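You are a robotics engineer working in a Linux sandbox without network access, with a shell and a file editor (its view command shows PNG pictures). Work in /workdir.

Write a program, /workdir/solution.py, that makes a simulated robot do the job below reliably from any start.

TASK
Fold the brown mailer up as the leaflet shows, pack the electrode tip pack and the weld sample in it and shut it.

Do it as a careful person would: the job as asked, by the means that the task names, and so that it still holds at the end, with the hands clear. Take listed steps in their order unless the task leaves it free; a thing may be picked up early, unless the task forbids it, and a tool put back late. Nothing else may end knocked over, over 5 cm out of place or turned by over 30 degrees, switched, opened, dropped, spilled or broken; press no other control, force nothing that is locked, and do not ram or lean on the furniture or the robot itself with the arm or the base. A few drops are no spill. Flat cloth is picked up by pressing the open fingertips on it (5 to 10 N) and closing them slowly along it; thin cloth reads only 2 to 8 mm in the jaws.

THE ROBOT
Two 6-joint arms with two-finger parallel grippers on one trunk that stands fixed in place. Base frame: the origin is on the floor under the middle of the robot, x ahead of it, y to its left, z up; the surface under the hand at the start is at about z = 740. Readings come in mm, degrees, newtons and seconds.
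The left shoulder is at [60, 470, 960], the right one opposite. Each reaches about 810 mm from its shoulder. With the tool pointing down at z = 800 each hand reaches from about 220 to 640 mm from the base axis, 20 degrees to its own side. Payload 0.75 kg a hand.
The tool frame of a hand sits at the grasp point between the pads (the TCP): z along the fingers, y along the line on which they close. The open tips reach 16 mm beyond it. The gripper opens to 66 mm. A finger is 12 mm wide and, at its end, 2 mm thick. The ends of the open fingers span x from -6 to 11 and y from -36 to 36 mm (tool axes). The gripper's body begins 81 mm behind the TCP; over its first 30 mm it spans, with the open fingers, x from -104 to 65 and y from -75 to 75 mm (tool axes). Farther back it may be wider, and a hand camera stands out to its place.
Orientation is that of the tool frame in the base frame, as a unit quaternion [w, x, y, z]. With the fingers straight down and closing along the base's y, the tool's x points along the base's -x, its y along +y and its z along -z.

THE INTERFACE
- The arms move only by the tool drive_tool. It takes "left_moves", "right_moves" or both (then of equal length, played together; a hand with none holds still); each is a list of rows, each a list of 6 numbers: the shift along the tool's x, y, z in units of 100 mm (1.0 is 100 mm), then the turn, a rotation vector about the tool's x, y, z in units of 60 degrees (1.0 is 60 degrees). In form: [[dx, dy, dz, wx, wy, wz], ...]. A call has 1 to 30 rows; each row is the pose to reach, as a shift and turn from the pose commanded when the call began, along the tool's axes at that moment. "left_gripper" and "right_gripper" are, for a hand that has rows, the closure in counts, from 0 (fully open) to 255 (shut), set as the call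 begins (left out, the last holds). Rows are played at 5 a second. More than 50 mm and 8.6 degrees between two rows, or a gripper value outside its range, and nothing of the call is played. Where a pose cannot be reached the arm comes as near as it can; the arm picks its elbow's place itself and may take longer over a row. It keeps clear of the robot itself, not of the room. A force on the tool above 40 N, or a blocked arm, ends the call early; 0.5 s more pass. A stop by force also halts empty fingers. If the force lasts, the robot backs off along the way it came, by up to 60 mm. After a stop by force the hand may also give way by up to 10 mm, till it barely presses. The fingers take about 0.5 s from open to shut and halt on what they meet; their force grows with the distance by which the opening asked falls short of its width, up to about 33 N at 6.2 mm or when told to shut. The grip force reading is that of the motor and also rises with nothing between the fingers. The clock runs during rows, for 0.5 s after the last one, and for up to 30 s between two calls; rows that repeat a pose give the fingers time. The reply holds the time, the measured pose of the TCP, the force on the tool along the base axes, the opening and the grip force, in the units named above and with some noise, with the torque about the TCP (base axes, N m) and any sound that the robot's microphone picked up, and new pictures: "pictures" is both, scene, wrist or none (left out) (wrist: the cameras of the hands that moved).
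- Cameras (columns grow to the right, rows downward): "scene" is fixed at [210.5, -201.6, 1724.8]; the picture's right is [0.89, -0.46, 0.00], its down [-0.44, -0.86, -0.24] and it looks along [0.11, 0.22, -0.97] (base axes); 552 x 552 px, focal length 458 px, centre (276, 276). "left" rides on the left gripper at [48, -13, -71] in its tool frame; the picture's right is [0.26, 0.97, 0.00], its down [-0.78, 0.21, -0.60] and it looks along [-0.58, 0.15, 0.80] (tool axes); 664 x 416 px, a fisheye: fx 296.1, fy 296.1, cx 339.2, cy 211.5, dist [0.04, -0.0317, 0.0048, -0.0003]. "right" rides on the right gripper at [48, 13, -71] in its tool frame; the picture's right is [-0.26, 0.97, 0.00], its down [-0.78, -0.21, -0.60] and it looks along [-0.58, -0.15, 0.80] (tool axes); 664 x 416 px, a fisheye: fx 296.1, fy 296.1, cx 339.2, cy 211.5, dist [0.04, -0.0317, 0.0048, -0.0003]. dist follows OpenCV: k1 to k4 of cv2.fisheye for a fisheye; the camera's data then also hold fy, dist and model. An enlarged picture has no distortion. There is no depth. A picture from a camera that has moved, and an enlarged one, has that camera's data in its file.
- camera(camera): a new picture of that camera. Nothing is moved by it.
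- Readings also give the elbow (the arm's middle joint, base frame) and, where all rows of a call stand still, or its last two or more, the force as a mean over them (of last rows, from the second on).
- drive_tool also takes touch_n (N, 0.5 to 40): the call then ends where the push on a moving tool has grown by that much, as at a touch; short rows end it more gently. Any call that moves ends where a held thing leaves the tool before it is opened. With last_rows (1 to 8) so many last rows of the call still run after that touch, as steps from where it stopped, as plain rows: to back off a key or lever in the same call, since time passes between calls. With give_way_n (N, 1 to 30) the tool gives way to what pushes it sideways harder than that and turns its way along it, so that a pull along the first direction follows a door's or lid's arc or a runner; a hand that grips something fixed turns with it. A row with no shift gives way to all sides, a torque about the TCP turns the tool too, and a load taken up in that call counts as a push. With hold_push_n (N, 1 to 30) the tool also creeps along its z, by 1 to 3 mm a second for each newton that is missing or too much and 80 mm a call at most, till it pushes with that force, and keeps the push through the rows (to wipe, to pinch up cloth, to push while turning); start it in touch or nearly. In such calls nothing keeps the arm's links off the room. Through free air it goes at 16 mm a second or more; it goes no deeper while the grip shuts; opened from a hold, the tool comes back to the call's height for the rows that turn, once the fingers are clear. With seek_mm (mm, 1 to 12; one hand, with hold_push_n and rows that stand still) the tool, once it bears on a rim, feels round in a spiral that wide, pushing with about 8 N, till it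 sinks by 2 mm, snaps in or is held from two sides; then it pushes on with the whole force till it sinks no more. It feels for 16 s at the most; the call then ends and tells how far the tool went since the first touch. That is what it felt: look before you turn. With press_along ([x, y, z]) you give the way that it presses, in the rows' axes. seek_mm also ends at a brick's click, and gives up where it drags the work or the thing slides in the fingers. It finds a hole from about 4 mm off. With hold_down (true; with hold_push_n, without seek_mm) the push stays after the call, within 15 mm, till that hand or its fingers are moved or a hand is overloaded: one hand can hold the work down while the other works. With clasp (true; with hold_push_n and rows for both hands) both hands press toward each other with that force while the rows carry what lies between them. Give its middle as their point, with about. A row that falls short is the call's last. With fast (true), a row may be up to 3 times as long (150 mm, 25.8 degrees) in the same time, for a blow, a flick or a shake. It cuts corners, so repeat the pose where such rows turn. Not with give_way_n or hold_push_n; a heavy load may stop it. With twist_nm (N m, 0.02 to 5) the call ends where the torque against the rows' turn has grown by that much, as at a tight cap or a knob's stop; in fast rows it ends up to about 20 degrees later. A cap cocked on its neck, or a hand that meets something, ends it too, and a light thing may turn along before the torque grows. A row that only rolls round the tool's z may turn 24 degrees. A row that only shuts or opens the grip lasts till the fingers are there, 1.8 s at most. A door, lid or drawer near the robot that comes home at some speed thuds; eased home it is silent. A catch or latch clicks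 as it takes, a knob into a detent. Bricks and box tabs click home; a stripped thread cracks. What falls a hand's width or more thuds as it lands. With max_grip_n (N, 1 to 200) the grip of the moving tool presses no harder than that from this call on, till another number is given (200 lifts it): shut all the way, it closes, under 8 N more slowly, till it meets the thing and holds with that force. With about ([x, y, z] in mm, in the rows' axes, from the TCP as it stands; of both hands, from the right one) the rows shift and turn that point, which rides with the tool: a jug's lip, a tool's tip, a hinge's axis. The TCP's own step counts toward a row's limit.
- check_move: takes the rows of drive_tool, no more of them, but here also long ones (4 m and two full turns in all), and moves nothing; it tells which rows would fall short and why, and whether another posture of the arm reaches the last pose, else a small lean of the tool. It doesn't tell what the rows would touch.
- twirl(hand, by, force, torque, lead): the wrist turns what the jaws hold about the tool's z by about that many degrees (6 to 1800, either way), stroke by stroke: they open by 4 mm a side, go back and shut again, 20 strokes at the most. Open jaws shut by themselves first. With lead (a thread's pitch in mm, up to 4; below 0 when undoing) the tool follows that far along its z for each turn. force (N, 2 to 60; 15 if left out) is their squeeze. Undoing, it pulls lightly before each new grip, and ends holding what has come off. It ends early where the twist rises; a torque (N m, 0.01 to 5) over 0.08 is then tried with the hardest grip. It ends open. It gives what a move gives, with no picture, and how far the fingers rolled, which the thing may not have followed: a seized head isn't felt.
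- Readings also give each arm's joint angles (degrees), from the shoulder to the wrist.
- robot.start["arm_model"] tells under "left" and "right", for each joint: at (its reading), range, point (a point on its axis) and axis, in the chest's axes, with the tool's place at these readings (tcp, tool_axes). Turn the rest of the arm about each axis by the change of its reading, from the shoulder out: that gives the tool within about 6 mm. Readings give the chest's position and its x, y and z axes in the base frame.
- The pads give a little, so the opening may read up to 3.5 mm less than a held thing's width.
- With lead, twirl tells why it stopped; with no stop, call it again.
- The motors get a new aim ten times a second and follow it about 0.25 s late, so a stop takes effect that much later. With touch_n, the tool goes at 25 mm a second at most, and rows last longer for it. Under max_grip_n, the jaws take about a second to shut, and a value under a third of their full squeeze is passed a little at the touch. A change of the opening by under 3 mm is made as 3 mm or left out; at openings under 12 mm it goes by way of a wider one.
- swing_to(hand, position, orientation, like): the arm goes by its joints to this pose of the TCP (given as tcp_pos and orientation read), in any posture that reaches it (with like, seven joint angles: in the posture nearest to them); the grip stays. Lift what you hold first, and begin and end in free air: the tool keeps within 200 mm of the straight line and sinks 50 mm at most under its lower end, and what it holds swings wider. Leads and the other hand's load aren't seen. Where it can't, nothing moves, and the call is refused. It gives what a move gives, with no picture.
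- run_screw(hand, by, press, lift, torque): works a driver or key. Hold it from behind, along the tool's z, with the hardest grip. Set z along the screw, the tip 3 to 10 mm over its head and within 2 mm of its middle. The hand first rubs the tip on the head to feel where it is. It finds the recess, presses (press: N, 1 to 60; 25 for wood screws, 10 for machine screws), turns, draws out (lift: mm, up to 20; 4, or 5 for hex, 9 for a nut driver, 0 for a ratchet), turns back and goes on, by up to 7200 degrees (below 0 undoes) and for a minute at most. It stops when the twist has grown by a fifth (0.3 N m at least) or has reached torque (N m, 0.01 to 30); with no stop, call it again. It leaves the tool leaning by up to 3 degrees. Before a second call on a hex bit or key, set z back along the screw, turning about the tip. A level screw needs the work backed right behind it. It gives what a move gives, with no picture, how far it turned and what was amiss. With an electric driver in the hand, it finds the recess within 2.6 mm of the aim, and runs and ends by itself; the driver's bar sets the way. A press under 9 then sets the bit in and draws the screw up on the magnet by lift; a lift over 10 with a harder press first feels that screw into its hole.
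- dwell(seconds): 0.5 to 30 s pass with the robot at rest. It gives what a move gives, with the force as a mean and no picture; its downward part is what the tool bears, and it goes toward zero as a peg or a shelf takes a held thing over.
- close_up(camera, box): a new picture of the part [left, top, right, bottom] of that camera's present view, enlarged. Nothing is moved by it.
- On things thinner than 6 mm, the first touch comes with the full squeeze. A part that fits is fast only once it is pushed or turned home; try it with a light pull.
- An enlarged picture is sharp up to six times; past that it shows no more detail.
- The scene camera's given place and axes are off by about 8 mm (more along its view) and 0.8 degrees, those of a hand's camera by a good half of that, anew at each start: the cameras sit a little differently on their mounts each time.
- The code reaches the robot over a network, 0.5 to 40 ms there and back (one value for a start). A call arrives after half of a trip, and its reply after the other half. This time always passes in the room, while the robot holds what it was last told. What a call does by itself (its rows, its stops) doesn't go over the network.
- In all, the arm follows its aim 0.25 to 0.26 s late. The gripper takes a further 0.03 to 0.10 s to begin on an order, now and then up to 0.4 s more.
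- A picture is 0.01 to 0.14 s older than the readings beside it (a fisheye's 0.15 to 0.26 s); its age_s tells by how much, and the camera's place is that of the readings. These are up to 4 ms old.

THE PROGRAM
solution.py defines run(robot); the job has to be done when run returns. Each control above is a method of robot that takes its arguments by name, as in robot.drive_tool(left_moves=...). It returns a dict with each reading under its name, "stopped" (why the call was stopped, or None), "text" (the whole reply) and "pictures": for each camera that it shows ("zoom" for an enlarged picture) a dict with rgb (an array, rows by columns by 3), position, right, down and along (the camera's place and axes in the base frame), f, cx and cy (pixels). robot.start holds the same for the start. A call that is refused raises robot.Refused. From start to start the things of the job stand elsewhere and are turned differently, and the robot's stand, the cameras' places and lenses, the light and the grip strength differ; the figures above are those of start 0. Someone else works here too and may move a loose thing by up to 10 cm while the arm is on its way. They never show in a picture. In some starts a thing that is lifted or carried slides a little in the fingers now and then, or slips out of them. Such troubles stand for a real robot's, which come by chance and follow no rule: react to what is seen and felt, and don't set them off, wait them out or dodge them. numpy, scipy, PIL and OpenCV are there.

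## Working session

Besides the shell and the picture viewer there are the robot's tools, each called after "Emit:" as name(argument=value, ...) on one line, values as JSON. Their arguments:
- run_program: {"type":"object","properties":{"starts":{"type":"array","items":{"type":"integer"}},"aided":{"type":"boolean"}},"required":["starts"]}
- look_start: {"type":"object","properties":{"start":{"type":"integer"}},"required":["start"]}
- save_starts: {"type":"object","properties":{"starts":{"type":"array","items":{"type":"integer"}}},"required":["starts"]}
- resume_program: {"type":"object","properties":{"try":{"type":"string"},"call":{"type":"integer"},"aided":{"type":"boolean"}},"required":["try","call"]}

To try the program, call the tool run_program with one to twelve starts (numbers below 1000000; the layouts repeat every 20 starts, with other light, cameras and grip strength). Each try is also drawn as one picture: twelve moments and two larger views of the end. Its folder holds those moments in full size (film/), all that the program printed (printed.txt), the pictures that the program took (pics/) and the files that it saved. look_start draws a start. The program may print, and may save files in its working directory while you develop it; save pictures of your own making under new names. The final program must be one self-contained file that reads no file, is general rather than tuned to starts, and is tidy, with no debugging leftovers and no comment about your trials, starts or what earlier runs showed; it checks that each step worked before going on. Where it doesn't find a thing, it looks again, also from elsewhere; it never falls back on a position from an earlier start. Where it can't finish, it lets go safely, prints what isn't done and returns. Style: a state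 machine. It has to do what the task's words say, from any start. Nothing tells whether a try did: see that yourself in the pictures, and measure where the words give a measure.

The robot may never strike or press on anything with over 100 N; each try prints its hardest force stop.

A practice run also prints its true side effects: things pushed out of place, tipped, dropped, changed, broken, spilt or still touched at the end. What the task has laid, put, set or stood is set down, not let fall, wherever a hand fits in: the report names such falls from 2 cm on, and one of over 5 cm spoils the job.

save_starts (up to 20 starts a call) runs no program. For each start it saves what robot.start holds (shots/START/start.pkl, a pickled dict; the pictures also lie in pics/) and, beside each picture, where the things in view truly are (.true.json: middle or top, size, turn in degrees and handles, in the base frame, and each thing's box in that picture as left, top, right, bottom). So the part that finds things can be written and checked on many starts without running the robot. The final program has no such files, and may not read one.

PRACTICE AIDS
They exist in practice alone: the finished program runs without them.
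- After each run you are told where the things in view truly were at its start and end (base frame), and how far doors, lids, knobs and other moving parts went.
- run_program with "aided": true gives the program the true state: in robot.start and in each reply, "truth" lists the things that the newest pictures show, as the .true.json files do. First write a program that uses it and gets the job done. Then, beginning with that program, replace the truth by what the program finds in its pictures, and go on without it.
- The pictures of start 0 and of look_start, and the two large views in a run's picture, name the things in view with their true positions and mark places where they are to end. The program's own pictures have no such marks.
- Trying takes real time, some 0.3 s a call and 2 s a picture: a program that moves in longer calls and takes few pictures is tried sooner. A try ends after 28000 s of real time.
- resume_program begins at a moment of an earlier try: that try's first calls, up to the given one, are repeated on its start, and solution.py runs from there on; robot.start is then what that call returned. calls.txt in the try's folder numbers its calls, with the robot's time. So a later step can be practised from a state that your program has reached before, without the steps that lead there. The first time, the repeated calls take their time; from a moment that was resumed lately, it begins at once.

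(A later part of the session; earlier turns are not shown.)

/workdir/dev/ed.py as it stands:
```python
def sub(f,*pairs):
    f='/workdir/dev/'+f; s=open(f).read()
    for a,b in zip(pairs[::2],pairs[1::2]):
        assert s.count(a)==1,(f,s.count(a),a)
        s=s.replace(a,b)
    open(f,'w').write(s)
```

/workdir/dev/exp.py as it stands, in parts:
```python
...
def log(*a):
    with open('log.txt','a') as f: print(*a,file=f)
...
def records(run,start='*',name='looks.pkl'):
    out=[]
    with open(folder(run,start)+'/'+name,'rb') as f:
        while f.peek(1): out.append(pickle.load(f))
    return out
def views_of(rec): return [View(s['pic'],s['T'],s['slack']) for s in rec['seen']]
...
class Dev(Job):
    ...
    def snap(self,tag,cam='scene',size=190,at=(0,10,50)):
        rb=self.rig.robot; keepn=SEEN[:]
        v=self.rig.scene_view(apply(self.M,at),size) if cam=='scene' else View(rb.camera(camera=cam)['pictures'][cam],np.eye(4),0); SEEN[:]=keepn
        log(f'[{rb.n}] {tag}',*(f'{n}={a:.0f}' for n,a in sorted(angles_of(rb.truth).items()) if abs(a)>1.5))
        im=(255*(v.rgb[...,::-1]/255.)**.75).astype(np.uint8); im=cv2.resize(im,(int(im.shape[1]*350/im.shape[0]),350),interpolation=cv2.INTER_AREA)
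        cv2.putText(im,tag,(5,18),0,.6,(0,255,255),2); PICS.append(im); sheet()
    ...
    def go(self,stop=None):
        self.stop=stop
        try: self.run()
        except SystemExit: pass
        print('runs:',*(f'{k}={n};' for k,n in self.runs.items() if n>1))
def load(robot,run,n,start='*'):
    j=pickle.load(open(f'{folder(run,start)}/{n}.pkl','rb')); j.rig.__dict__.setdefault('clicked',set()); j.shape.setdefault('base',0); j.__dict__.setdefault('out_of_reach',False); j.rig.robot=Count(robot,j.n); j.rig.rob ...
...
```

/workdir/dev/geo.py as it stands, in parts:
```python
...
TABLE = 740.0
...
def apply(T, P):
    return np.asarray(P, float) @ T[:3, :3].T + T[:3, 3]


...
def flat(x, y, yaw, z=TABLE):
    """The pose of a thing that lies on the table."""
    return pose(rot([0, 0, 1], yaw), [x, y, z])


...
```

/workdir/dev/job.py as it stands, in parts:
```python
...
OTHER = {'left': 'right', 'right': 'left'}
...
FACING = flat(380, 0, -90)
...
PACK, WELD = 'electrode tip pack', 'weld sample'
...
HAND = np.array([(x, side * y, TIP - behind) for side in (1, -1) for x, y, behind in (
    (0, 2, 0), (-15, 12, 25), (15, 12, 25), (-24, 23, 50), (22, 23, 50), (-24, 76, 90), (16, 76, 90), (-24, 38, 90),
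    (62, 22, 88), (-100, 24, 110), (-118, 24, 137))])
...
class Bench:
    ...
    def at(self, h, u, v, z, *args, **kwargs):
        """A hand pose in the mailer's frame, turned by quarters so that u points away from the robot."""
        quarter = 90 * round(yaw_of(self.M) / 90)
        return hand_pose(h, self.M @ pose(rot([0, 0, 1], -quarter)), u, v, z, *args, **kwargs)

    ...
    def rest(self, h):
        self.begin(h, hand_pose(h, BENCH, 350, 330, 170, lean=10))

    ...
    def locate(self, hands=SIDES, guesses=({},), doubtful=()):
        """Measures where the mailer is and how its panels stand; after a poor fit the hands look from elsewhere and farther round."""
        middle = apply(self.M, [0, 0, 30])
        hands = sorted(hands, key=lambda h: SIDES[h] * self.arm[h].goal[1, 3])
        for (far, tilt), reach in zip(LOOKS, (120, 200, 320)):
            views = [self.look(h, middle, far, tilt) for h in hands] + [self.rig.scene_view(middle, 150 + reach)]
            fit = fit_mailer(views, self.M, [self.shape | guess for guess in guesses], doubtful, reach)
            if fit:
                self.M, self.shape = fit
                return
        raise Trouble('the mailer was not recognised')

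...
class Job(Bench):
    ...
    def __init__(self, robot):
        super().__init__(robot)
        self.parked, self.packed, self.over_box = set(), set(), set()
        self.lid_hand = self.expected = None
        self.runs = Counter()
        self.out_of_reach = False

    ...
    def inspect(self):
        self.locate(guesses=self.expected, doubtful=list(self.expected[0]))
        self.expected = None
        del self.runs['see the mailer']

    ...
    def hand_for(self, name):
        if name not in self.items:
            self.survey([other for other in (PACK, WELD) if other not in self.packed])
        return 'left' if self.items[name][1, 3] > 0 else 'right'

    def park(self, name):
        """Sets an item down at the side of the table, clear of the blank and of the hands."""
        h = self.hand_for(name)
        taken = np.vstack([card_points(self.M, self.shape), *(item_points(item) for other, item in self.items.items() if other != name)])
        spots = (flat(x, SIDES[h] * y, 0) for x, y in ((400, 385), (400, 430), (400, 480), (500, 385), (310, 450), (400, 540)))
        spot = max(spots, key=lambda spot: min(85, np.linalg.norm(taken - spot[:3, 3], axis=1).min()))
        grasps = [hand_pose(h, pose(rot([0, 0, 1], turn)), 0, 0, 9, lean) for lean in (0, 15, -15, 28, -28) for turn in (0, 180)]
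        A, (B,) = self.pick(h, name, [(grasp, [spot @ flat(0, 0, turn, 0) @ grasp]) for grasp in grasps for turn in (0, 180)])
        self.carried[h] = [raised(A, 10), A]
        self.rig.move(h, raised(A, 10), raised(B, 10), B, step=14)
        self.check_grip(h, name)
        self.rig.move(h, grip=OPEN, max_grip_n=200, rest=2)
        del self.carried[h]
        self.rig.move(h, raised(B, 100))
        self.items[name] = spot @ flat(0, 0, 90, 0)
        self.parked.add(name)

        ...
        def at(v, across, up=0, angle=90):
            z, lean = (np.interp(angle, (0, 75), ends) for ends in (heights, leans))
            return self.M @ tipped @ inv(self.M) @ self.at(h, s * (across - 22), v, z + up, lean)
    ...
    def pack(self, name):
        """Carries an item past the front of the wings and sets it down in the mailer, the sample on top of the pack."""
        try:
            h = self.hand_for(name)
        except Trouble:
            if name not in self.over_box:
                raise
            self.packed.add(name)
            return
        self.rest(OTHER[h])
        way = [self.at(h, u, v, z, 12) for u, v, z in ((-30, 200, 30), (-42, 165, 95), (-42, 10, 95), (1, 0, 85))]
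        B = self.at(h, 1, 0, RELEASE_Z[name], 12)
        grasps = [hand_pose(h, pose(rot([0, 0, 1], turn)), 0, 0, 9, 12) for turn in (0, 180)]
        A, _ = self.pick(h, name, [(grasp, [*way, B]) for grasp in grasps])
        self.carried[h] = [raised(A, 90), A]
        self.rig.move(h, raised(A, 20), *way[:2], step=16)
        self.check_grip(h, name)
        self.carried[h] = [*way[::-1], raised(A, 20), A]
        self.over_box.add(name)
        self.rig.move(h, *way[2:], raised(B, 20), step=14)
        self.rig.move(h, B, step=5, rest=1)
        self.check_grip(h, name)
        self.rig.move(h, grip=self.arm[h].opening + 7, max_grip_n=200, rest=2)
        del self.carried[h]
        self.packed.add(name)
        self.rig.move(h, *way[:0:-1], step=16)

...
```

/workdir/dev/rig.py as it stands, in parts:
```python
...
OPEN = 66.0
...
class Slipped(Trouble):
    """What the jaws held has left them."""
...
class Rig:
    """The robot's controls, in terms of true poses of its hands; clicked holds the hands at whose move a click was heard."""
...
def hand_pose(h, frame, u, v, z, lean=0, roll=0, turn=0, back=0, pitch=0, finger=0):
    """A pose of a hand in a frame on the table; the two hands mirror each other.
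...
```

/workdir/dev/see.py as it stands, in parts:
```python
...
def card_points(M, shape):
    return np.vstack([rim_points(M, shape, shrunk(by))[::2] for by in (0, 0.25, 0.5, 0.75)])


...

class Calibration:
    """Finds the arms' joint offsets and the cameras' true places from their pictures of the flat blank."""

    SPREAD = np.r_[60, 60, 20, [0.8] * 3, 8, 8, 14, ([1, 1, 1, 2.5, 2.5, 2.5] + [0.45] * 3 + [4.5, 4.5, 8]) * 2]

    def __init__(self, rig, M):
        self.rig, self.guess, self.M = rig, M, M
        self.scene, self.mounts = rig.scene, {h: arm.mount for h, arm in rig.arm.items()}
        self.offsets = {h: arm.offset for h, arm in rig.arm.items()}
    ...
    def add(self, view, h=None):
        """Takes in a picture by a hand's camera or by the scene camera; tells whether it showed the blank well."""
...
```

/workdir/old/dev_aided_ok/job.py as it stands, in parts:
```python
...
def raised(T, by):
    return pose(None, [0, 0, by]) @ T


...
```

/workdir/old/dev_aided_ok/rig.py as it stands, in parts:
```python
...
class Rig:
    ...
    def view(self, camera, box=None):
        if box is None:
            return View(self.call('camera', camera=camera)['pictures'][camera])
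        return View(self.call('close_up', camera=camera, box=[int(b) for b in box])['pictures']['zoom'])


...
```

View /workdir/view/a.png

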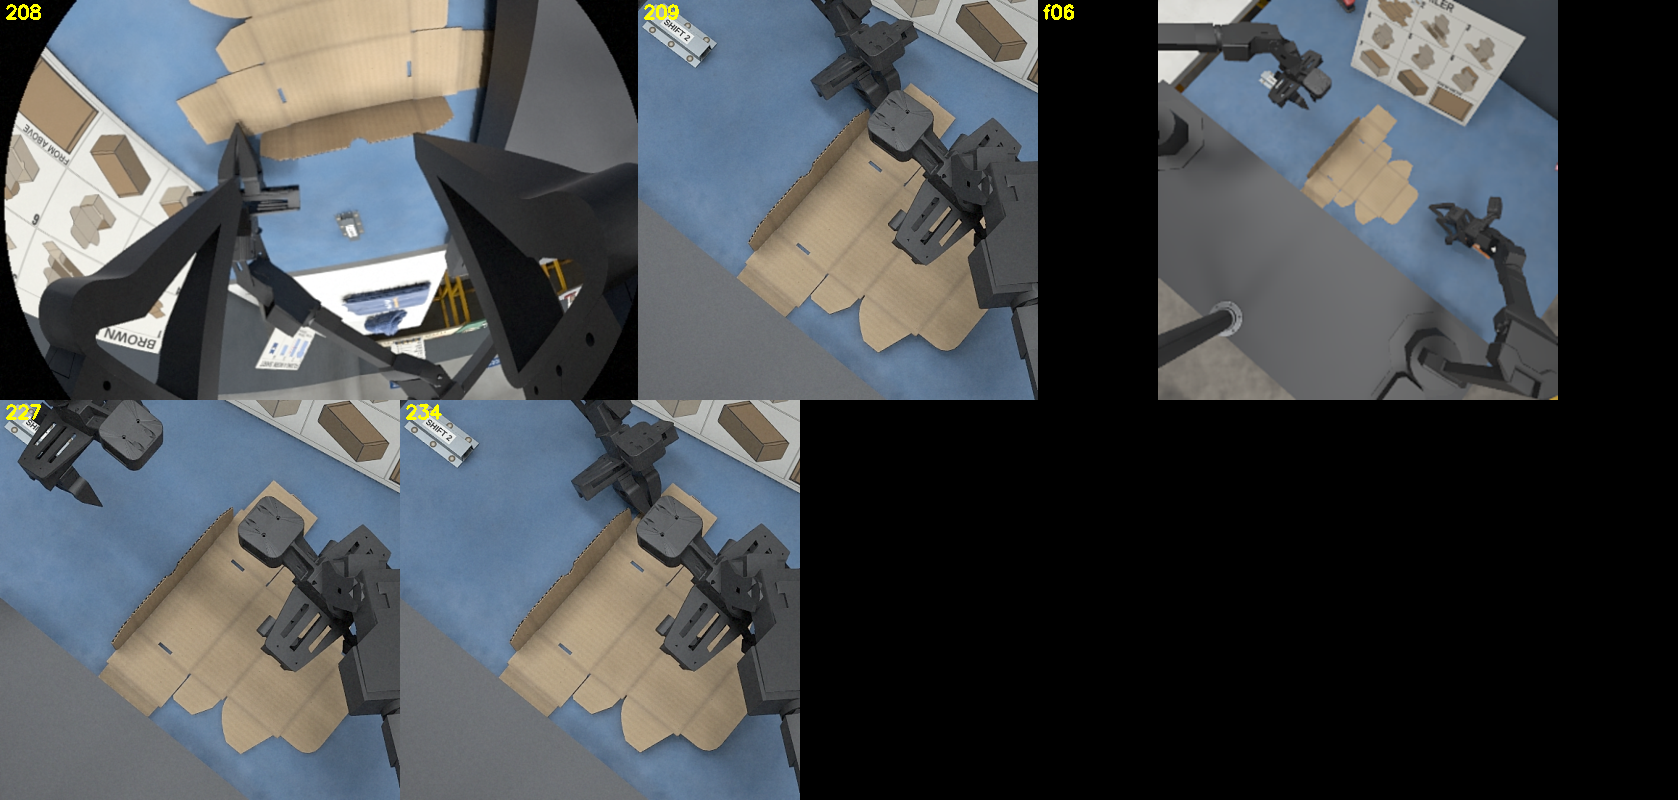

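```bash
cd /workdir; cat dev/exp.py | head -150; python3 - <<'E'
import sys,pickle; sys.path.insert(0,'dev')
L=pickle.load(open('runs/070_start23/looks.pkl','rb'))
print(type(L),len(L)); k=list(L)[-1] if isinstance(L,dict) else -1
print(k, L[k] if len(str(L[k]))<1500 else str(L[k])[:1500])
E
```

```text
"""Development harness: checkpoints, truth, contact sheets."""
from job import *
import pickle,os,glob,cv2
np.set_printoptions(precision=1,suppress=True,linewidth=200)
def log(*a):
    with open('log.txt','a') as f: print(*a,file=f)
class Count:
    def __init__(s,robot,n): s._r=robot; s.n=n; s.start=robot.start; s.Refused=robot.Refused; s.truth=None; s.t=0
    def __getattr__(s,k):
        f=getattr(s._r,k)
        def g(**a):
            try: r=f(**a)
            except s.Refused as e: log('  REFUSED',s.n,k,e); raise
            s.n+=1; s.truth=r.get('truth') or s.truth; s.t=r.get('time',s.t); s.reply=r
            odd=[l for l in r['text'].split('\n') if l.strip() and not l.startswith(('time','left_','right_','chest','truth','picture','stopped','stops so','left j','right j'))]
            if odd and k not in('camera','close_up') and 'every row' not in r['text']: log('  ?',s.n,*[l[:150] for l in odd[:3]])
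            return r
        return g
PICS=[]
def sheet():
    rows=[[]]
    for im in PICS[-15:]:
        if sum(i.shape[1] for i in rows[-1])+im.shape[1]>1750: rows.append([])
        rows[-1].append(im)
    rows=[np.hstack(r) for r in rows]; W=max(r.shape[1] for r in rows)
    cv2.imwrite('/workdir/view/a.png',np.vstack([np.pad(r,((0,0),(0,W-r.shape[1]),(0,0))) for r in rows]))
SHORT={'front wall':'front','back wall':'back','tuck flap':'tuck','lid':'lid'}
for s,t in (('left','L'),('right','R')):
    for a,b in (('front ear','fear'),('back ear','bear'),('lid wing','wing'),('outer wall','outer'),('wall top','top'),('inner wall','inner')): SHORT[f'{s} {a}']=b+t
def angles_of(tr): return {SHORT[t['name'][13:]]:t['now'] for t in tr or [] if 'now' in t}
def mailer_of(tr):
    m=[t for t in tr or [] if t['name']=='brown mailer']
    if not m: return None
    m=m[0]; c=np.array(m['centre']); yaw=m['yaw']; num=den=0; A=angles_of(tr)
    for t in tr:
        n=SHORT.get(t['name'][13:])
        if n and abs(m['tilt'])<1:
            F=panel_frames(A)
            if n[:-1] in('outer','top','inner') and all(abs(A.get(p+n[-1],99))<60 for p in ('outer',)) or n in('lid','tuck') and abs(A.get('back',99))<20:
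                a={'L':180,'R':0}.get(n[-1],90); v=(np.array(t['centre'])-c)[:2]; w=v@v
                num+=w*wrap(np.degrees(np.arctan2(v[1],v[0]))-a-yaw); den+=w
    return flat(c[0],c[1],yaw+(np.clip(num/den,-.5,.5) if den else 0))
SEEN=[]
def _logged(f,kind):
    def g(self,*a,**k):
        v=f(self,*a,**k); rb=self.robot; r=rb.reply; h=a[0] if kind=='hand' else None
        pic=list(r['pictures'].values())[0]
        SEEN.append(dict(n=rb.n,h=h,pic=pic,T=v.T.copy(),slack=v.slack,truth=r.get('truth'),q=h and self.arm[h].q.copy())); del SEEN[:-12]
        return v
    return g
Rig.hand_view=_logged(Rig.hand_view,'hand'); Rig.scene_view=_logged(Rig.scene_view,'scene')
def folder(run,start='*'): return glob.glob(f'/workdir/runs/{run:03d}_start{start}')[0]
def records(run,start='*',name='looks.pkl'):
    out=[]
    with open(folder(run,start)+'/'+name,'rb') as f:
        while f.peek(1): out.append(pickle.load(f))
    return out
def views_of(rec): return [View(s['pic'],s['T'],s['slack']) for s in rec['seen']]
def keep(**rec):
    if os.getcwd()!='/tmp/dry':
        with open('looks.pkl','ab') as o: pickle.dump(rec,o)
def fmt(T): return f'({T[0,3]:.0f},{T[1,3]:.0f},{yaw_of(T):.0f})'
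class Dev(Job):
    stop=None
    def truth(self): return sum((s['truth'] or [] for s in SEEN),[])
    def snap(self,tag,cam='scene',size=190,at=(0,10,50)):
        rb=self.rig.robot; keepn=SEEN[:]
        v=self.rig.scene_view(apply(self.M,at),size) if cam=='scene' else View(rb.camera(camera=cam)['pictures'][cam],np.eye(4),0); SEEN[:]=keepn
        log(f'[{rb.n}] {tag}',*(f'{n}={a:.0f}' for n,a in sorted(angles_of(rb.truth).items()) if abs(a)>1.5))
        im=(255*(v.rgb[...,::-1]/255.)**.75).astype(np.uint8); im=cv2.resize(im,(int(im.shape[1]*350/im.shape[0]),350),interpolation=cv2.INTER_AREA)
        cv2.putText(im,tag,(5,18),0,.6,(0,255,255),2); PICS.append(im); sheet()
    def calibrate(self):
        super().calibrate(); Mt=mailer_of(self.truth())
        self.gauge=self.M@inv(Mt) if Mt is not None else np.eye(4); log('gauge',fmt(self.M),self.gauge[:2,3],*(a.offset for a in self.arm.values()))
    def locate(self,hands=SIDES,guesses=({},),doubtful=()):
        SEEN.clear(); M0,s0=self.M,self.shape.copy(); ok=False
        try: super().locate(hands,guesses,doubtful); ok=True
        finally:
            tr=self.truth(); Mt=mailer_of(tr); A=angles_of(tr); err=''
            keep(kind='locate',seen=SEEN[:],M0=M0,s0=s0,guesses=guesses,doubtful=doubtful,M=self.M,shape=self.shape.copy(),gauge=self.gauge,ok=ok)
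            if Mt is not None: Mt=self.gauge@Mt; err=f'err {(self.M-Mt)[:2,3]} {wrap(yaw_of(self.M)-yaw_of(Mt)):.1f}'
            log(f'   see[{self.rig.robot.n}]',len(SEEN),fmt(self.M),err,*(f'{n}={a:.0f}/{A[n]:.0f}' if n in A else f'{n}={a:.0f}' for n,a in self.shape.items() if n in doubtful or abs(a-A.get(n,a))>(12 if 'ear' in n else 6)))
    def items_err(self,tag):
        tr={t['name']:t for t in self.truth()}; out=[]
        for n,T in self.items.items():
            if n in tr: Tt=self.gauge@flat(*tr[n]['centre'][:2],tr[n]['yaw']); out.append(f'{n[:4]} {fmt(T)} err {(T-Tt)[:2,3]} {wrap(yaw_of(T)-yaw_of(Tt),180):.0f}')
            else: out.append(f'{n[:4]} {fmt(T)}')
        log('  ',tag,*out)
    def survey(self,names):
        SEEN.clear()
        try: super().survey(names)
        finally: keep(kind='survey',seen=SEEN[:],M=self.M,shape=self.shape.copy(),gauge=self.gauge); self.items_err('survey')
    def pick(self,h,name,grasps):
        SEEN.clear(); was=self.items[name]; A=None
        try: A,r=super().pick(h,name,grasps); return A,r
        finally:
            keep(kind='pick',seen=SEEN[:],M=self.M,shape=self.shape.copy(),gauge=self.gauge,item=was,name=name)
            t=[t for t in self.truth() if t['name']==name]
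            log('   pick',name[:4],len(SEEN)//2,f'o{self.arm[h].opening:.1f}',t and A is not None and apply(A,[0,0,TIP])[:2]-apply(self.gauge,t[-1]['centre'])[:2])
    def hold_front(self,h,*a):
        super().hold_front(h,*a); log(f'   hold {h} o{self.arm[h].opening:.1f} g{self.rig.robot.reply[h+"_grip_force"]:.0f} lag',np.array(self.lag(h)))
    def hold_flat(self,h,*a,**k):
        super().hold_flat(h,*a,**k); log(f'   flat {h} lag',np.array(self.lag(h)))
    def step(self,state):
        rb=self.rig.robot
        if self.stop and self.stop in state.aim: raise SystemExit
        self.n=rb.n; self.rig.robot=None; pickle.dump(self,open(f'{rb.n}.pkl','wb')); self.rig.robot=rb
        def act():
            try: state.action()
            except Trouble as t: log('   TROUBLE',rb.n,t); raise
        if state.aim!='see the mailer': log(f'[{rb.n} {rb.t:.0f}s] {state.aim}')
        super().step(state._replace(action=act))
    def go(self,stop=None):
        self.stop=stop
        try: self.run()
        except SystemExit: pass
        print('runs:',*(f'{k}={n};' for k,n in self.runs.items() if n>1))
def load(robot,run,n,start='*'):
    j=pickle.load(open(f'{folder(run,start)}/{n}.pkl','rb')); j.rig.__dict__.setdefault('clicked',set()); j.shape.setdefault('base',0); j.__dict__.setdefault('out_of_reach',False); j.rig.robot=Count(robot,j.n); j.rig.robot.start=pickle.load(open(f'{folder(run,start)}/start.pkl','rb')); pickle.dump(j.rig.robot.start,open('start.pkl','wb')); return j
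def fresh(robot):
    pickle.dump(dict(robot.start),open('start.pkl','wb')); return Dev(Count(robot,0))
def trace(j,*hands,pics=None):
    """Prints tip place in the work frame and force after every move."""
    op=Rig.play
    def play(self,goals,**k):
        try: return op(self,goals,**k)
        finally:
            F=inv(j.M@pose(rot([0,0,1],-90*round(yaw_of(j.M)/90)))); out=[]
            for h in hands:
                a=self.arm[h]; p=apply(F@a.T,[0,0,TIP]); out.append(f"{h[0]} {p.round().astype(int)} e{(p-apply(F@a.goal,[0,0,TIP])).round().astype(int)} F{np.array(self.robot.reply.get(h+'_wrist_force',[0])).round().astype(int)} o{a.opening:.0f}")
            log(self.robot.n,*out)
            if pics and self.robot.n>=pics[0] and any(h in goals for h in pics[1]):
                for c in pics[2]: j.snap(str(self.robot.n),*c)
    Rig.play=play
def fine(j,h,lo,hi,rows=2,cam=('scene',230,(0,40,20)),every=1):
    """Splits the moves of hand h between calls lo and hi (counted without the extra calls) into short calls with snapshots."""
    op=Rig.play; st={'extra':0,'i':0}
    def play(self,goals,**k):
        n=self.robot.n-st['extra']+1
        if h not in goals or not lo<=n<=hi: return op(self,goals,**k)
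        n0=self.robot.n; L=len(goals[h])
        for i in range(0,L,rows):
            r=op(self,{s:g[i:i+rows] for s,g in goals.items()},**k); st['i']+=1
            if st['i']%every==0: j.snap(f'{n}.{i}',*cam)
        st['extra']+=self.robot.n-n0-(L+29)//30
        return r
    Rig.play=play
<class 'dict'> 5
gauge [[ 0.99997582 -0.0069546   0.         -1.73467054]
 [ 0.0069546   0.99997582  0.          0.68250614]
 [ 0.          0.          1.          0.        ]
 [ 0.          0.          0.          1.        ]]
```

```bash
cd /workdir; cat > /tmp/fill.py <<'E'
import sys; sys.path.insert(0,'/workdir/dev')
from exp import *
def shares(v,M):
    P=apply(M,np.mgrid[-66:67:3,-39:40:3,16:17].reshape(3,-1).T)
    t=v.at(v.tint,P)
    return np.mean(t<0.1)
for run in (66,70):
  for d in sorted(glob.glob(f'/workdir/runs/{run:03d}_start*')):
    s=d.split('start')[-1]; out=[]
    for r in records(run,s):
        if r['kind']=='locate' and r['shape']['lid']<-25 and len(r['seen'])>=3:
            vs=views_of(r)[-3:]
            out.append('/'.join(f'{100*shares(v,r["M"]):2.0f}' for v in vs))
    print(run,s,'  '.join(out))
E
python3 /tmp/fill.py
```

```text
66 15  0/ 0/ 0  25/22/23  47/48/47
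66 16  0/ 0/ 0  26/24/25  50/50/48
66 18  0/ 0/ 0  33/23/26  47/50/47
66 19  0/ 0/13  32/22/35  48/48/55
66 22 
66 25 
66 27  0/ 0/ 0  31/23/25  48/48/48
66 28  0/ 0/ 0  27/22/23  48/50/44
70 20  0/ 0/ 0  28/22/25  51/51/48
70 22  0/ 0/ 0  28/22/20  49/50/35
70 23  0/ 0/ 0  24/22/22  47/50/47  53/46/47
70 25  0/ 0/ 0  28/25/24  49/49/46
70 29  0/ 0/ 0  27/22/24  46/46/48
70 32  0/ 0/ 0  23/22/22  49/48/45
70 37  0/ 0/ 0  26/21/22  47/48/44
70 39  0/ 0/ 3  31/22/36  48/50/51
70 41  0/ 0/ 0  27/22/24  50/50/51
70 44  0/ 0/ 3  31/23/26  52/53/50
70 50  0/ 0/ 0  31/24/24  51/51/48
70 53  0/ 0/ 2  26/23/24  49/48/40
```

```bash
cd /workdir; cat > /tmp/clr.py <<'E'
import sys; sys.path.insert(0,'/workdir/dev')
from exp import *
sh=dict(front=89,back=91,fearL=90,fearR=90,bearL=90,bearR=90,outerL=90,outerR=90,topL=80,topR=80,innerL=99,innerR=99,wingL=95,wingR=95,tuck=50)
hull=np.array([a+(b-a)*s for a in HAND for b in HAND if a[1]*b[1]>0 and abs(a[2]-b[2])<45 for s in np.linspace(0,1,6)])
for lid in (-38,-26):
  P=card_points(FACING,sh|{'lid':lid}); P=P[(P[:,2]>TABLE+64)]; tr=cKDTree(P)
  for u in (-42,-30,-24,-18,-12):
    out=[]
    for op in (57,):
      H=hull+np.outer(np.sign(hull[:,1])*(hull[:,2]>-60),[0,op/2,0])
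      out.append(min(tr.query(apply(hand_pose('right',flat(380,0,0),u,v,95,12),H))[0].min() for v in range(10,166,5)))
    print(lid,u,np.round(out))
E
python3 /tmp/clr.py; grep -h -o "lid=-[0-9]*/-[0-9]*" runs/0{62,66,70}_start*/log.txt | sort | uniq -c
```

```text
-38 -42 [21.]
-38 -30 [15.]
-38 -24 [10.]
-38 -18 [6.]
-38 -12 [2.]
-26 -42 [12.]
-26 -30 [7.]
-26 -24 [2.]
-26 -18 [1.]
-26 -12 [1.]
      3 lid=-36/-37
      7 lid=-37/-38
      1 lid=-37/-39
      4 lid=-38/-38
      5 lid=-38/-39
      1 lid=-39/-39
```

```bash
cd /workdir; python3 - <<'E'
import sys; sys.path.insert(0,'dev')
from ed import sub
sub('see.py','''class Calibration:''','''def filled_share(views, M):
    """How much of the open mailer's floor lies under something that is not card."""
    P = apply(M, np.mgrid[-66:67:3, -39:40:3, 16:17].reshape(3, -1).T)
    return np.median([np.mean(view.at(view.tint, P) < 0.1) for view in views])


class Calibration:''')
sub('job.py','''                self.M, self.shape = fit
                return
''','''                self.M, self.shape = fit
                return views
''',
'''        self.parked, self.packed, self.over_box = set(), set(), set()
        self.lid_hand = self.expected = None
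''','''        self.parked, self.packed, self.filled = set(), set(), 0.0
        self.lid_hand = self.expected = self.brought = None
''',
'''        self.locate(guesses=self.expected, doubtful=list(self.expected[0]))
        self.expected = None
''','''        """Measures what the last action did; an item counts as packed once more of the mailer's floor is covered."""
        views = self.locate(guesses=self.expected, doubtful=list(self.expected[0]))
        if self.brought and (filled := filled_share(views, self.M)) > self.filled + 0.1:
            self.packed.add(self.brought)
            self.filled = filled
        self.expected = self.brought = None
''',
'''        try:
            h = self.hand_for(name)
        except Trouble:
            if name not in self.over_box:
                raise
            self.packed.add(name)
            return
        self.rest(OTHER[h])
''','''        h, self.brought = self.hand_for(name), name
        self.rest(OTHER[h])
''',
'((-30, 200, 30), (-42, 165, 95), (-42, 10, 95), (1, 0, 85))','((-30, 200, 30), (-30, 165, 95), (-30, 10, 95), (1, 0, 85))',
'''        self.over_box.add(name)
''','',
'''        del self.carried[h]
        self.packed.add(name)
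''','''        del self.carried[h]
''')
sub('exp.py',"try: super().locate(hands,guesses,doubtful); ok=True","try: v=super().locate(hands,guesses,doubtful); ok=True; self.shape['lid']<-25 and log('   filled',round(filled_share(v,self.M),2)); return v",
"j.__dict__.setdefault('out_of_reach',False);","j.__dict__.setdefault('out_of_reach',False); j.__dict__.setdefault('brought',None); j.__dict__.setdefault('filled',.24*len(j.packed));")
E
cat > solution.py <<'E'
import sys; sys.path.insert(0,'/workdir/dev')
from exp import *
def run(robot):
    call,v=eval(open('/tmp/drop.txt').read())
    j=load(robot,70,call,23)
    op=Rig.move; st={'on':True}
    def move(self,h,*way,**k):
        if st['on'] and k.get('step')==14 and h in j.carried:
            st['on']=False
            op(self,h,j.at(h,-30,v,95,12),step=14)
            op(self,h,grip=OPEN,max_grip_n=200,rest=4)
            op(self,h,raised(j.at(h,-30,200,95,12),20))
            j.snap('dropped',size=170); j.snap('dropped',h)
            raise Slipped('let go on purpose')
        return op(self,h,*way,**k)
    Rig.move=move
    j.go()
    j.snap('end',size=170)
E
echo "459,75" > /tmp/drop.txt
```

```text
(no output)
```

Emit:
resume_program(try="070_start23", call=459, aided=true)

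```text
start 23: the program ran to its end; ended at 900 s after 181 calls; force stops 0; side effects: none; picture: runs/072_start23/film.png
truly, at the start (base frame, mm): brown mailer middle [336.0, -30.0, 741.0], turned -12.0 degrees; electrode tip pack middle [292.0, -233.0, 748.0], turned 71.0 degrees; brown mailer inside top [337.0, -26.0, 743.0], turned -12.0 degrees; weld sample middle [392.0, 254.0, 748.0], turned 14.0 degrees; brown mailer right front ear middle [419.0, -123.0, 741.0], turned to -0.0 degrees (shut 90.0, open 0.0); brown mailer front wall middle [321.0, -104.0, 741.0], turned to 0.0 degrees (shut 90.0, open 0.0); brown mailer lid middle [367.0, 116.0, 741.0], turned to -0.0 degrees (shut 90.0, open 0.0); brown mailer left lid wing middle [276.0, 135.0, 741.0], turned to 0.0 degrees (shut 90.0, open 0.0); brown mailer right outer wall middle [447.0, -53.0, 741.0], turned to -0.0 degrees (shut 90.0, open 0.0); brown mailer tuck flap middle [381.0, 185.0, 741.0], turned to -0.0 degrees (shut 90.0, open 0.0); brown mailer back wall middle [352.0, 44.0, 741.0], turned to -0.0 degrees (shut 90.0, open 0.0); brown mailer right wall top middle [478.0, -59.0, 741.0], turned to -0.0 degrees (shut 90.0, open 0.0); brown mailer left front ear middle [224.0, -82.0, 741.0], turned to -0.0 degrees (shut 90.0, open 0.0); brown mailer left back ear middle [253.0, 63.0, 741.0], turned to 0.0 degrees (shut 90.0, open 0.0); brown mailer right lid wing middle [458.0, 97.0, 741.0], turned to 0.0 degrees (shut 90.0, open 0.0); brown mailer right inner wall middle [509.0, -66.0, 741.0], turned to -0.0 degrees (shut 90.0, open 0.0)
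truly, at the end (base frame, mm): brown mailer middle [383.0, 3.0, 741.0], turned -89.0 degrees; electrode tip pack middle [355.0, -69.0, 810.0], turned 90.0 degrees; brown mailer inside top [387.0, 3.0, 743.0], turned -89.0 degrees; weld sample middle [405.0, 382.0, 748.0], turned 90.0 degrees; brown mailer left wall top middle [382.0, 83.0, 800.0], turned to 80.3 degrees (shut 90.0, open 0.0); brown mailer left lid wing middle [441.0, 74.0, 847.0], turned to 95.2 degrees (shut 90.0, open 0.0); brown mailer left outer wall middle [382.0, 86.0, 771.0], turned to 89.6 degrees (shut 90.0, open 0.0); brown mailer right wall top middle [384.0, -77.0, 800.0], turned to 80.6 degrees (shut 90.0, open 0.0); brown mailer left front ear middle [355.0, 83.0, 769.0], turned to 89.4 degrees (shut 90.0, open 0.0); brown mailer left inner wall middle [382.0, 79.0, 772.0], turned to 98.9 degrees (shut 90.0, open 0.0); brown mailer right lid wing middle [443.0, -67.0, 847.0], turned to 94.6 degrees (shut 90.0, open 0.0); brown mailer right outer wall middle [384.0, -81.0, 771.0], turned to 89.6 degrees (shut 90.0, open 0.0); brown mailer right inner wall middle [384.0, -74.0, 772.0], turned to 98.6 degrees (shut 90.0, open 0.0); brown mailer right back ear middle [411.0, -77.0, 769.0], turned to 89.4 degrees (shut 90.0, open 0.0); brown mailer tuck flap middle [482.0, 4.0, 894.0], turned to 49.9 degrees (shut 90.0, open 0.0); brown mailer lid middle [459.0, 4.0, 834.0], turned to -38.1 degrees (shut 90.0, open 0.0)
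truly, parts that move: brown mailer right front ear turns from 90 (shut) to 0 (open) degrees: -0 at the start, -11.1 to 172 on the way, 89.4 at the end; brown mailer front wall turns from 90 (shut) to 0 (open) degrees: 0 at the start, 0 to 140.1 on the way, 89.6 at the end; brown mailer lid turns from 90 (shut) to 0 (open) degrees: -0 at the start, -71 to 11.6 on the way, -38.1 at the end; brown mailer left lid wing turns from 90 (shut) to 0 (open) degrees: 0 at the start, 0 to 172 on the way, 95.2 at the end; brown mailer right outer wall turns from 90 (shut) to 0 (open) degrees: -0 at the start, -2 to 90.6 on the way, 89.6 at the end; brown mailer tuck flap turns from 90 (shut) to 0 (open) degrees: -0 at the start, -0 to 93.7 on the way, 49.9 at the end; brown mailer back wall turns from 90 (shut) to 0 (open) degrees: -0 at the start, -0 to 148.9 on the way, 89.2 at the end; brown mailer right wall top turns from 90 (shut) to 0 (open) degrees: -0 at the start, -0.1 to 95.3 on the way, 80.6 at the end
pack the electrode tip pack
trying to pack the electrode tip pack: let go on purpose
see the mailer
pack the electrode tip pack
trying to pack the electrode tip pack: the electrode tip pack or the weld sample was not found
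see the mailer
pack the electrode tip pack
trying to pack the electrode tip pack: the electrode tip pack or the weld sample was not found
see the mailer
pack the electrode tip pack
trying to pack the electrode tip pack: the electrode tip pack or the weld sample was not found
see the mailer
pack the electrode tip pack
trying to pack the electrode tip pack: the electrode tip pack or the weld sample was not found
see the mailer
pack the electrode tip pack
trying to pack the electrode tip pack: the electrode tip pack or the weld sample was not found
see the mailer
not done: could not pack the electrode tip pack, nor do what comes after it
runs: pack the electrode tip pack=6;
```

View /workdir/view/a.png

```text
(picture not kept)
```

```bash
cd /workdir; ls runs | tail -3; cat runs/072_start23/log.txt | cut -c1-200 | head -20; grep -n "def search_item" -A18 dev/see.py; grep -n "def search(" -A16 dev/see.py; grep -n "brought\|filled" dev/job.py
cat > /tmp/hue.py <<'E'
import sys; sys.path.insert(0,'/workdir/dev')
from exp import *
for run in (66,70):
  for d in sorted(glob.glob(f'/workdir/runs/{run:03d}_start*')):
    s=d.split('start')[-1]
    rs=[r for r in records(run,s) if r['kind']=='locate' and r['shape']['lid']<-25 and len(r['seen'])>=3]
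    if len(rs)<2: continue
    out=[]
    for v0,v1 in zip(views_of(rs[0])[-3:],views_of(rs[1])[-3:]):
        t=[t for x in rs[1]['seen'] for t in x['truth'] or [] if t['name']==PACK][0]
        T=rs[1]['gauge']@flat(*t['centre'][:2],t['yaw'])
        P=apply(rs[0]['M'],np.mgrid[-70:71:3,-42:43:3,30:61:30].reshape(3,-1).T)
        c=v0.at(v0.tint,P)
        band=max((np.median(v1.at(v1.tint,apply(T,np.mgrid[-42:43:2,y-3:y+4:2,18:19].reshape(3,-1).T))) for y in (-17,17)))
        out.append(f'{np.percentile(c,50):.2f},{np.percentile(c,95):.2f}|{band:.2f}')
    print(run,s,'  '.join(out))
E
python3 /tmp/hue.py
```

```text
071_start110
071_start111
072_start23
[459 0s] pack the electrode tip pack
   pick elec 1 o49.6 [ 0.5 -1.7]
[473] dropped back=89 bearR=89 fearR=89 front=90 innerR=99 lid=-38 outerR=90 topL=80 topR=81 tuck=50 wingL=95 wingR=94
[474] dropped back=89 bearR=89 fearR=89 front=90 innerR=99 lid=-38 outerR=90 topL=80 topR=81 tuck=50 wingL=95 wingR=94
   TROUBLE 474 let go on purpose
   filled 0.06
   see[487] 3 (381,6,-89) err [-0.1 -0.5] -0.3 wingR=95/95 wingL=97/95
[487 765s] pack the electrode tip pack
   survey weld (400,385,90) err [-0.6 -0.5] -0
   TROUBLE 508 the electrode tip pack or the weld sample was not found
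   filled 0.06
   see[517] 3 (381,6,-89) err [-0.2 -0.4] -0.3 wingR=96/95 wingL=97/95
[517 792s] pack the electrode tip pack
   survey weld (400,385,90) err [-0.6 -0.5] -0
   TROUBLE 538 the electrode tip pack or the weld sample was not found
   filled 0.06
   see[547] 3 (381,6,-89) err [-0.2 -0.4] -0.3 wingR=95/95 wingL=97/95
[547 818s] pack the electrode tip pack
   survey weld (400,385,90) err [-0.6 -0.5] -0
   TROUBLE 568 the electrode tip pack or the weld sample was not found
206:def search_item(views, around, reach, taken, size=(95, 49)):
207-    """The fit and the pose of the oblong near a guess that no view shows as bare table, away from places that are taken."""
208-    x, y = np.mgrid[-57.5:58:5, -35:36:5].reshape(2, -1)
209-    beyond = np.maximum(np.abs(x) - size[0] / 2, np.abs(y) - size[1] / 2)
210-    inside, outside = beyond < -2, beyond > 3
211-    points = np.c_[x, y, np.full(len(x), 4)][inside | outside]
212-    weights = (inside / inside.sum() - outside / outside.sum())[inside | outside]
213-    tree = cKDTree(taken[:, :2])
214-
215-    def paint(P):
216-        free = np.any([view.at(view.table, P) for view in views], axis=0)
217-        return ~free & (tree.query(P[..., :2], distance_upper_bound=9)[0] > 9)
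218-
219-    rough = search(paint, points, weights, around, reach, range(0, 180, 8), 4)[1]
220-    return search(paint, points, weights, rough, 10, range(-8, 9), 1.25)
221-
222-
223-def item_points(item):
224-    return apply(item, np.mgrid[-50:51:5, -25:26:5, :1].reshape(3, -1).T)
145:def search(paint, points, weights, around, reach, turns, cell):
146-    """The pose near a guess at which weighted points gather the most of the evidence that paint gives for places in the room."""
147-    n = int(reach / cell)
148-    m = n + int(np.hypot(*points[:, :2].T).max() / cell) + 2
149-    grid = np.moveaxis(np.mgrid[-m:m + 1, -m:m + 1, :1], 0, -1)[:, :, 0] * cell + around[:3, 3]
150-    maps = {z: paint(grid + [0, 0, z]).astype('f4') for z in set(points[:, 2])}
151-    best = (-np.inf, around)
152-    for yaw in yaw_of(around) + np.array(turns):
153-        cells = np.round(points @ rot([0, 0, 1], yaw).T / cell).astype(int) + m - n
154-        score = sum(w * maps[z][i:i + 2 * n + 1, j:j + 2 * n + 1] for w, z, (i, j, _) in zip(weights.tolist(), points[:, 2], cells))
155-        score = cv2.blur(score, (3, 3))
156-        if score.max() > best[0]:
157-            i, j = np.unravel_index(score.argmax(), score.shape)
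158-            best = (score.max(), flat(*grid[m - n + i, m - n + j, :2], yaw))
159-    return best
160-
161-
244:        self.parked, self.packed, self.filled = set(), set(), 0.0
245:        self.lid_hand = self.expected = self.brought = None
296:        if self.brought and (filled := filled_share(views, self.M)) > self.filled + 0.1:
297:            self.packed.add(self.brought)
298:            self.filled = filled
299:        self.expected = self.brought = None
619:        h, self.brought = self.hand_for(name), name
66 15 0.24,0.35|0.18  0.26,0.37|0.35  0.23,0.33|0.16
66 16 0.21,0.34|0.18  0.23,0.34|0.35  0.23,0.31|0.27
66 18 0.22,0.34|0.10  0.24,0.35|0.31  0.22,0.27|0.15
66 19 0.23,0.33|0.15  0.25,0.36|0.35  0.23,0.25|0.16
66 27 0.23,0.36|0.10  0.25,0.36|0.31  0.23,0.33|0.14
66 28 0.23,0.36|0.16  0.26,0.36|0.36  0.23,0.34|0.30
70 20 0.23,0.34|0.17  0.24,0.35|0.33  0.23,0.28|0.19
70 22 0.23,0.37|0.15  0.25,0.35|0.35  0.26,0.35|0.25
70 23 0.24,0.37|0.20  0.25,0.35|0.34  0.24,0.30|0.22
70 25 0.23,0.33|0.20  0.24,0.34|0.32  0.23,0.31|0.27
70 29 0.24,0.36|0.19  0.25,0.35|0.36  0.23,0.33|0.21
70 32 0.24,0.37|0.22  0.25,0.35|0.33  0.23,0.33|0.28
70 37 0.23,0.36|0.17  0.25,0.35|0.32  0.23,0.30|0.23
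70 39 0.23,0.36|0.13  0.25,0.35|0.34  0.22,0.24|0.08
70 41 0.24,0.35|0.22  0.25,0.35|0.39  0.23,0.31|0.21
70 44 0.22,0.35|0.13  0.24,0.34|0.33  0.23,0.37|0.23
70 50 0.22,0.35|0.09  0.24,0.34|0.30  0.23,0.28|0.16
70 53 0.23,0.34|0.20  0.25,0.37|0.34  0.25,0.36|0.23
```

```bash
cd /workdir; python3 - <<'E'
s=open('/tmp/hue.py').read()
s=s.replace("for run in","""def red(v):
    r,g,b=cv2.split(cv2.GaussianBlur(v.rgb.astype('f4'),(0,0),.8)); x=(r-2*g+b)/(r+b+10)
    return x-np.median(x[v.card])
for run in""",1).replace("v0.at(v0.tint,P)","v0.at(red(v0),P)").replace("v1.at(v1.tint,","v1.at(red(v1),").replace(":.2f",":.3f")
open('/tmp/hue2.py','w').write(s)
E
python3 /tmp/hue2.py
```

```text
66 15 0.000,0.025|0.049  0.001,0.020|0.085  -0.001,0.014|0.068
66 16 -0.002,0.019|0.054  0.000,0.026|0.080  -0.001,0.014|0.092
66 18 -0.002,0.032|0.010  0.000,0.023|0.074  -0.002,0.008|0.058
66 19 -0.001,0.016|0.036  -0.000,0.015|0.080  0.002,0.034|0.067
66 27 0.001,0.025|0.019  0.001,0.032|0.080  -0.000,0.020|0.065
66 28 -0.001,0.023|0.057  0.000,0.017|0.089  -0.000,0.011|0.099
70 20 -0.001,0.027|0.061  -0.002,0.024|0.084  0.000,0.014|0.082
70 22 -0.001,0.038|0.057  0.000,0.020|0.092  0.003,0.017|0.089
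70 23 -0.001,0.014|0.075  -0.001,0.017|0.076  -0.002,0.018|0.082
70 25 -0.001,0.021|0.032  -0.000,0.016|0.080  -0.001,0.011|0.094
70 29 -0.000,0.026|0.057  0.001,0.017|0.082  -0.000,0.015|0.087
70 32 -0.001,0.025|0.073  0.001,0.017|0.088  -0.001,0.022|0.103
70 37 -0.001,0.023|0.039  -0.001,0.012|0.077  -0.000,0.017|0.081
70 39 -0.004,0.030|0.037  0.000,0.014|0.083  -0.000,0.017|0.045
70 41 0.000,0.026|0.083  -0.001,0.020|0.099  -0.000,0.012|0.087
70 44 -0.004,0.033|0.019  0.000,0.023|0.089  -0.002,0.025|0.092
70 50 0.000,0.024|0.028  -0.001,0.021|0.065  -0.001,0.008|0.074
70 53 -0.002,0.025|0.069  0.000,0.017|0.087  0.001,0.035|0.091
```

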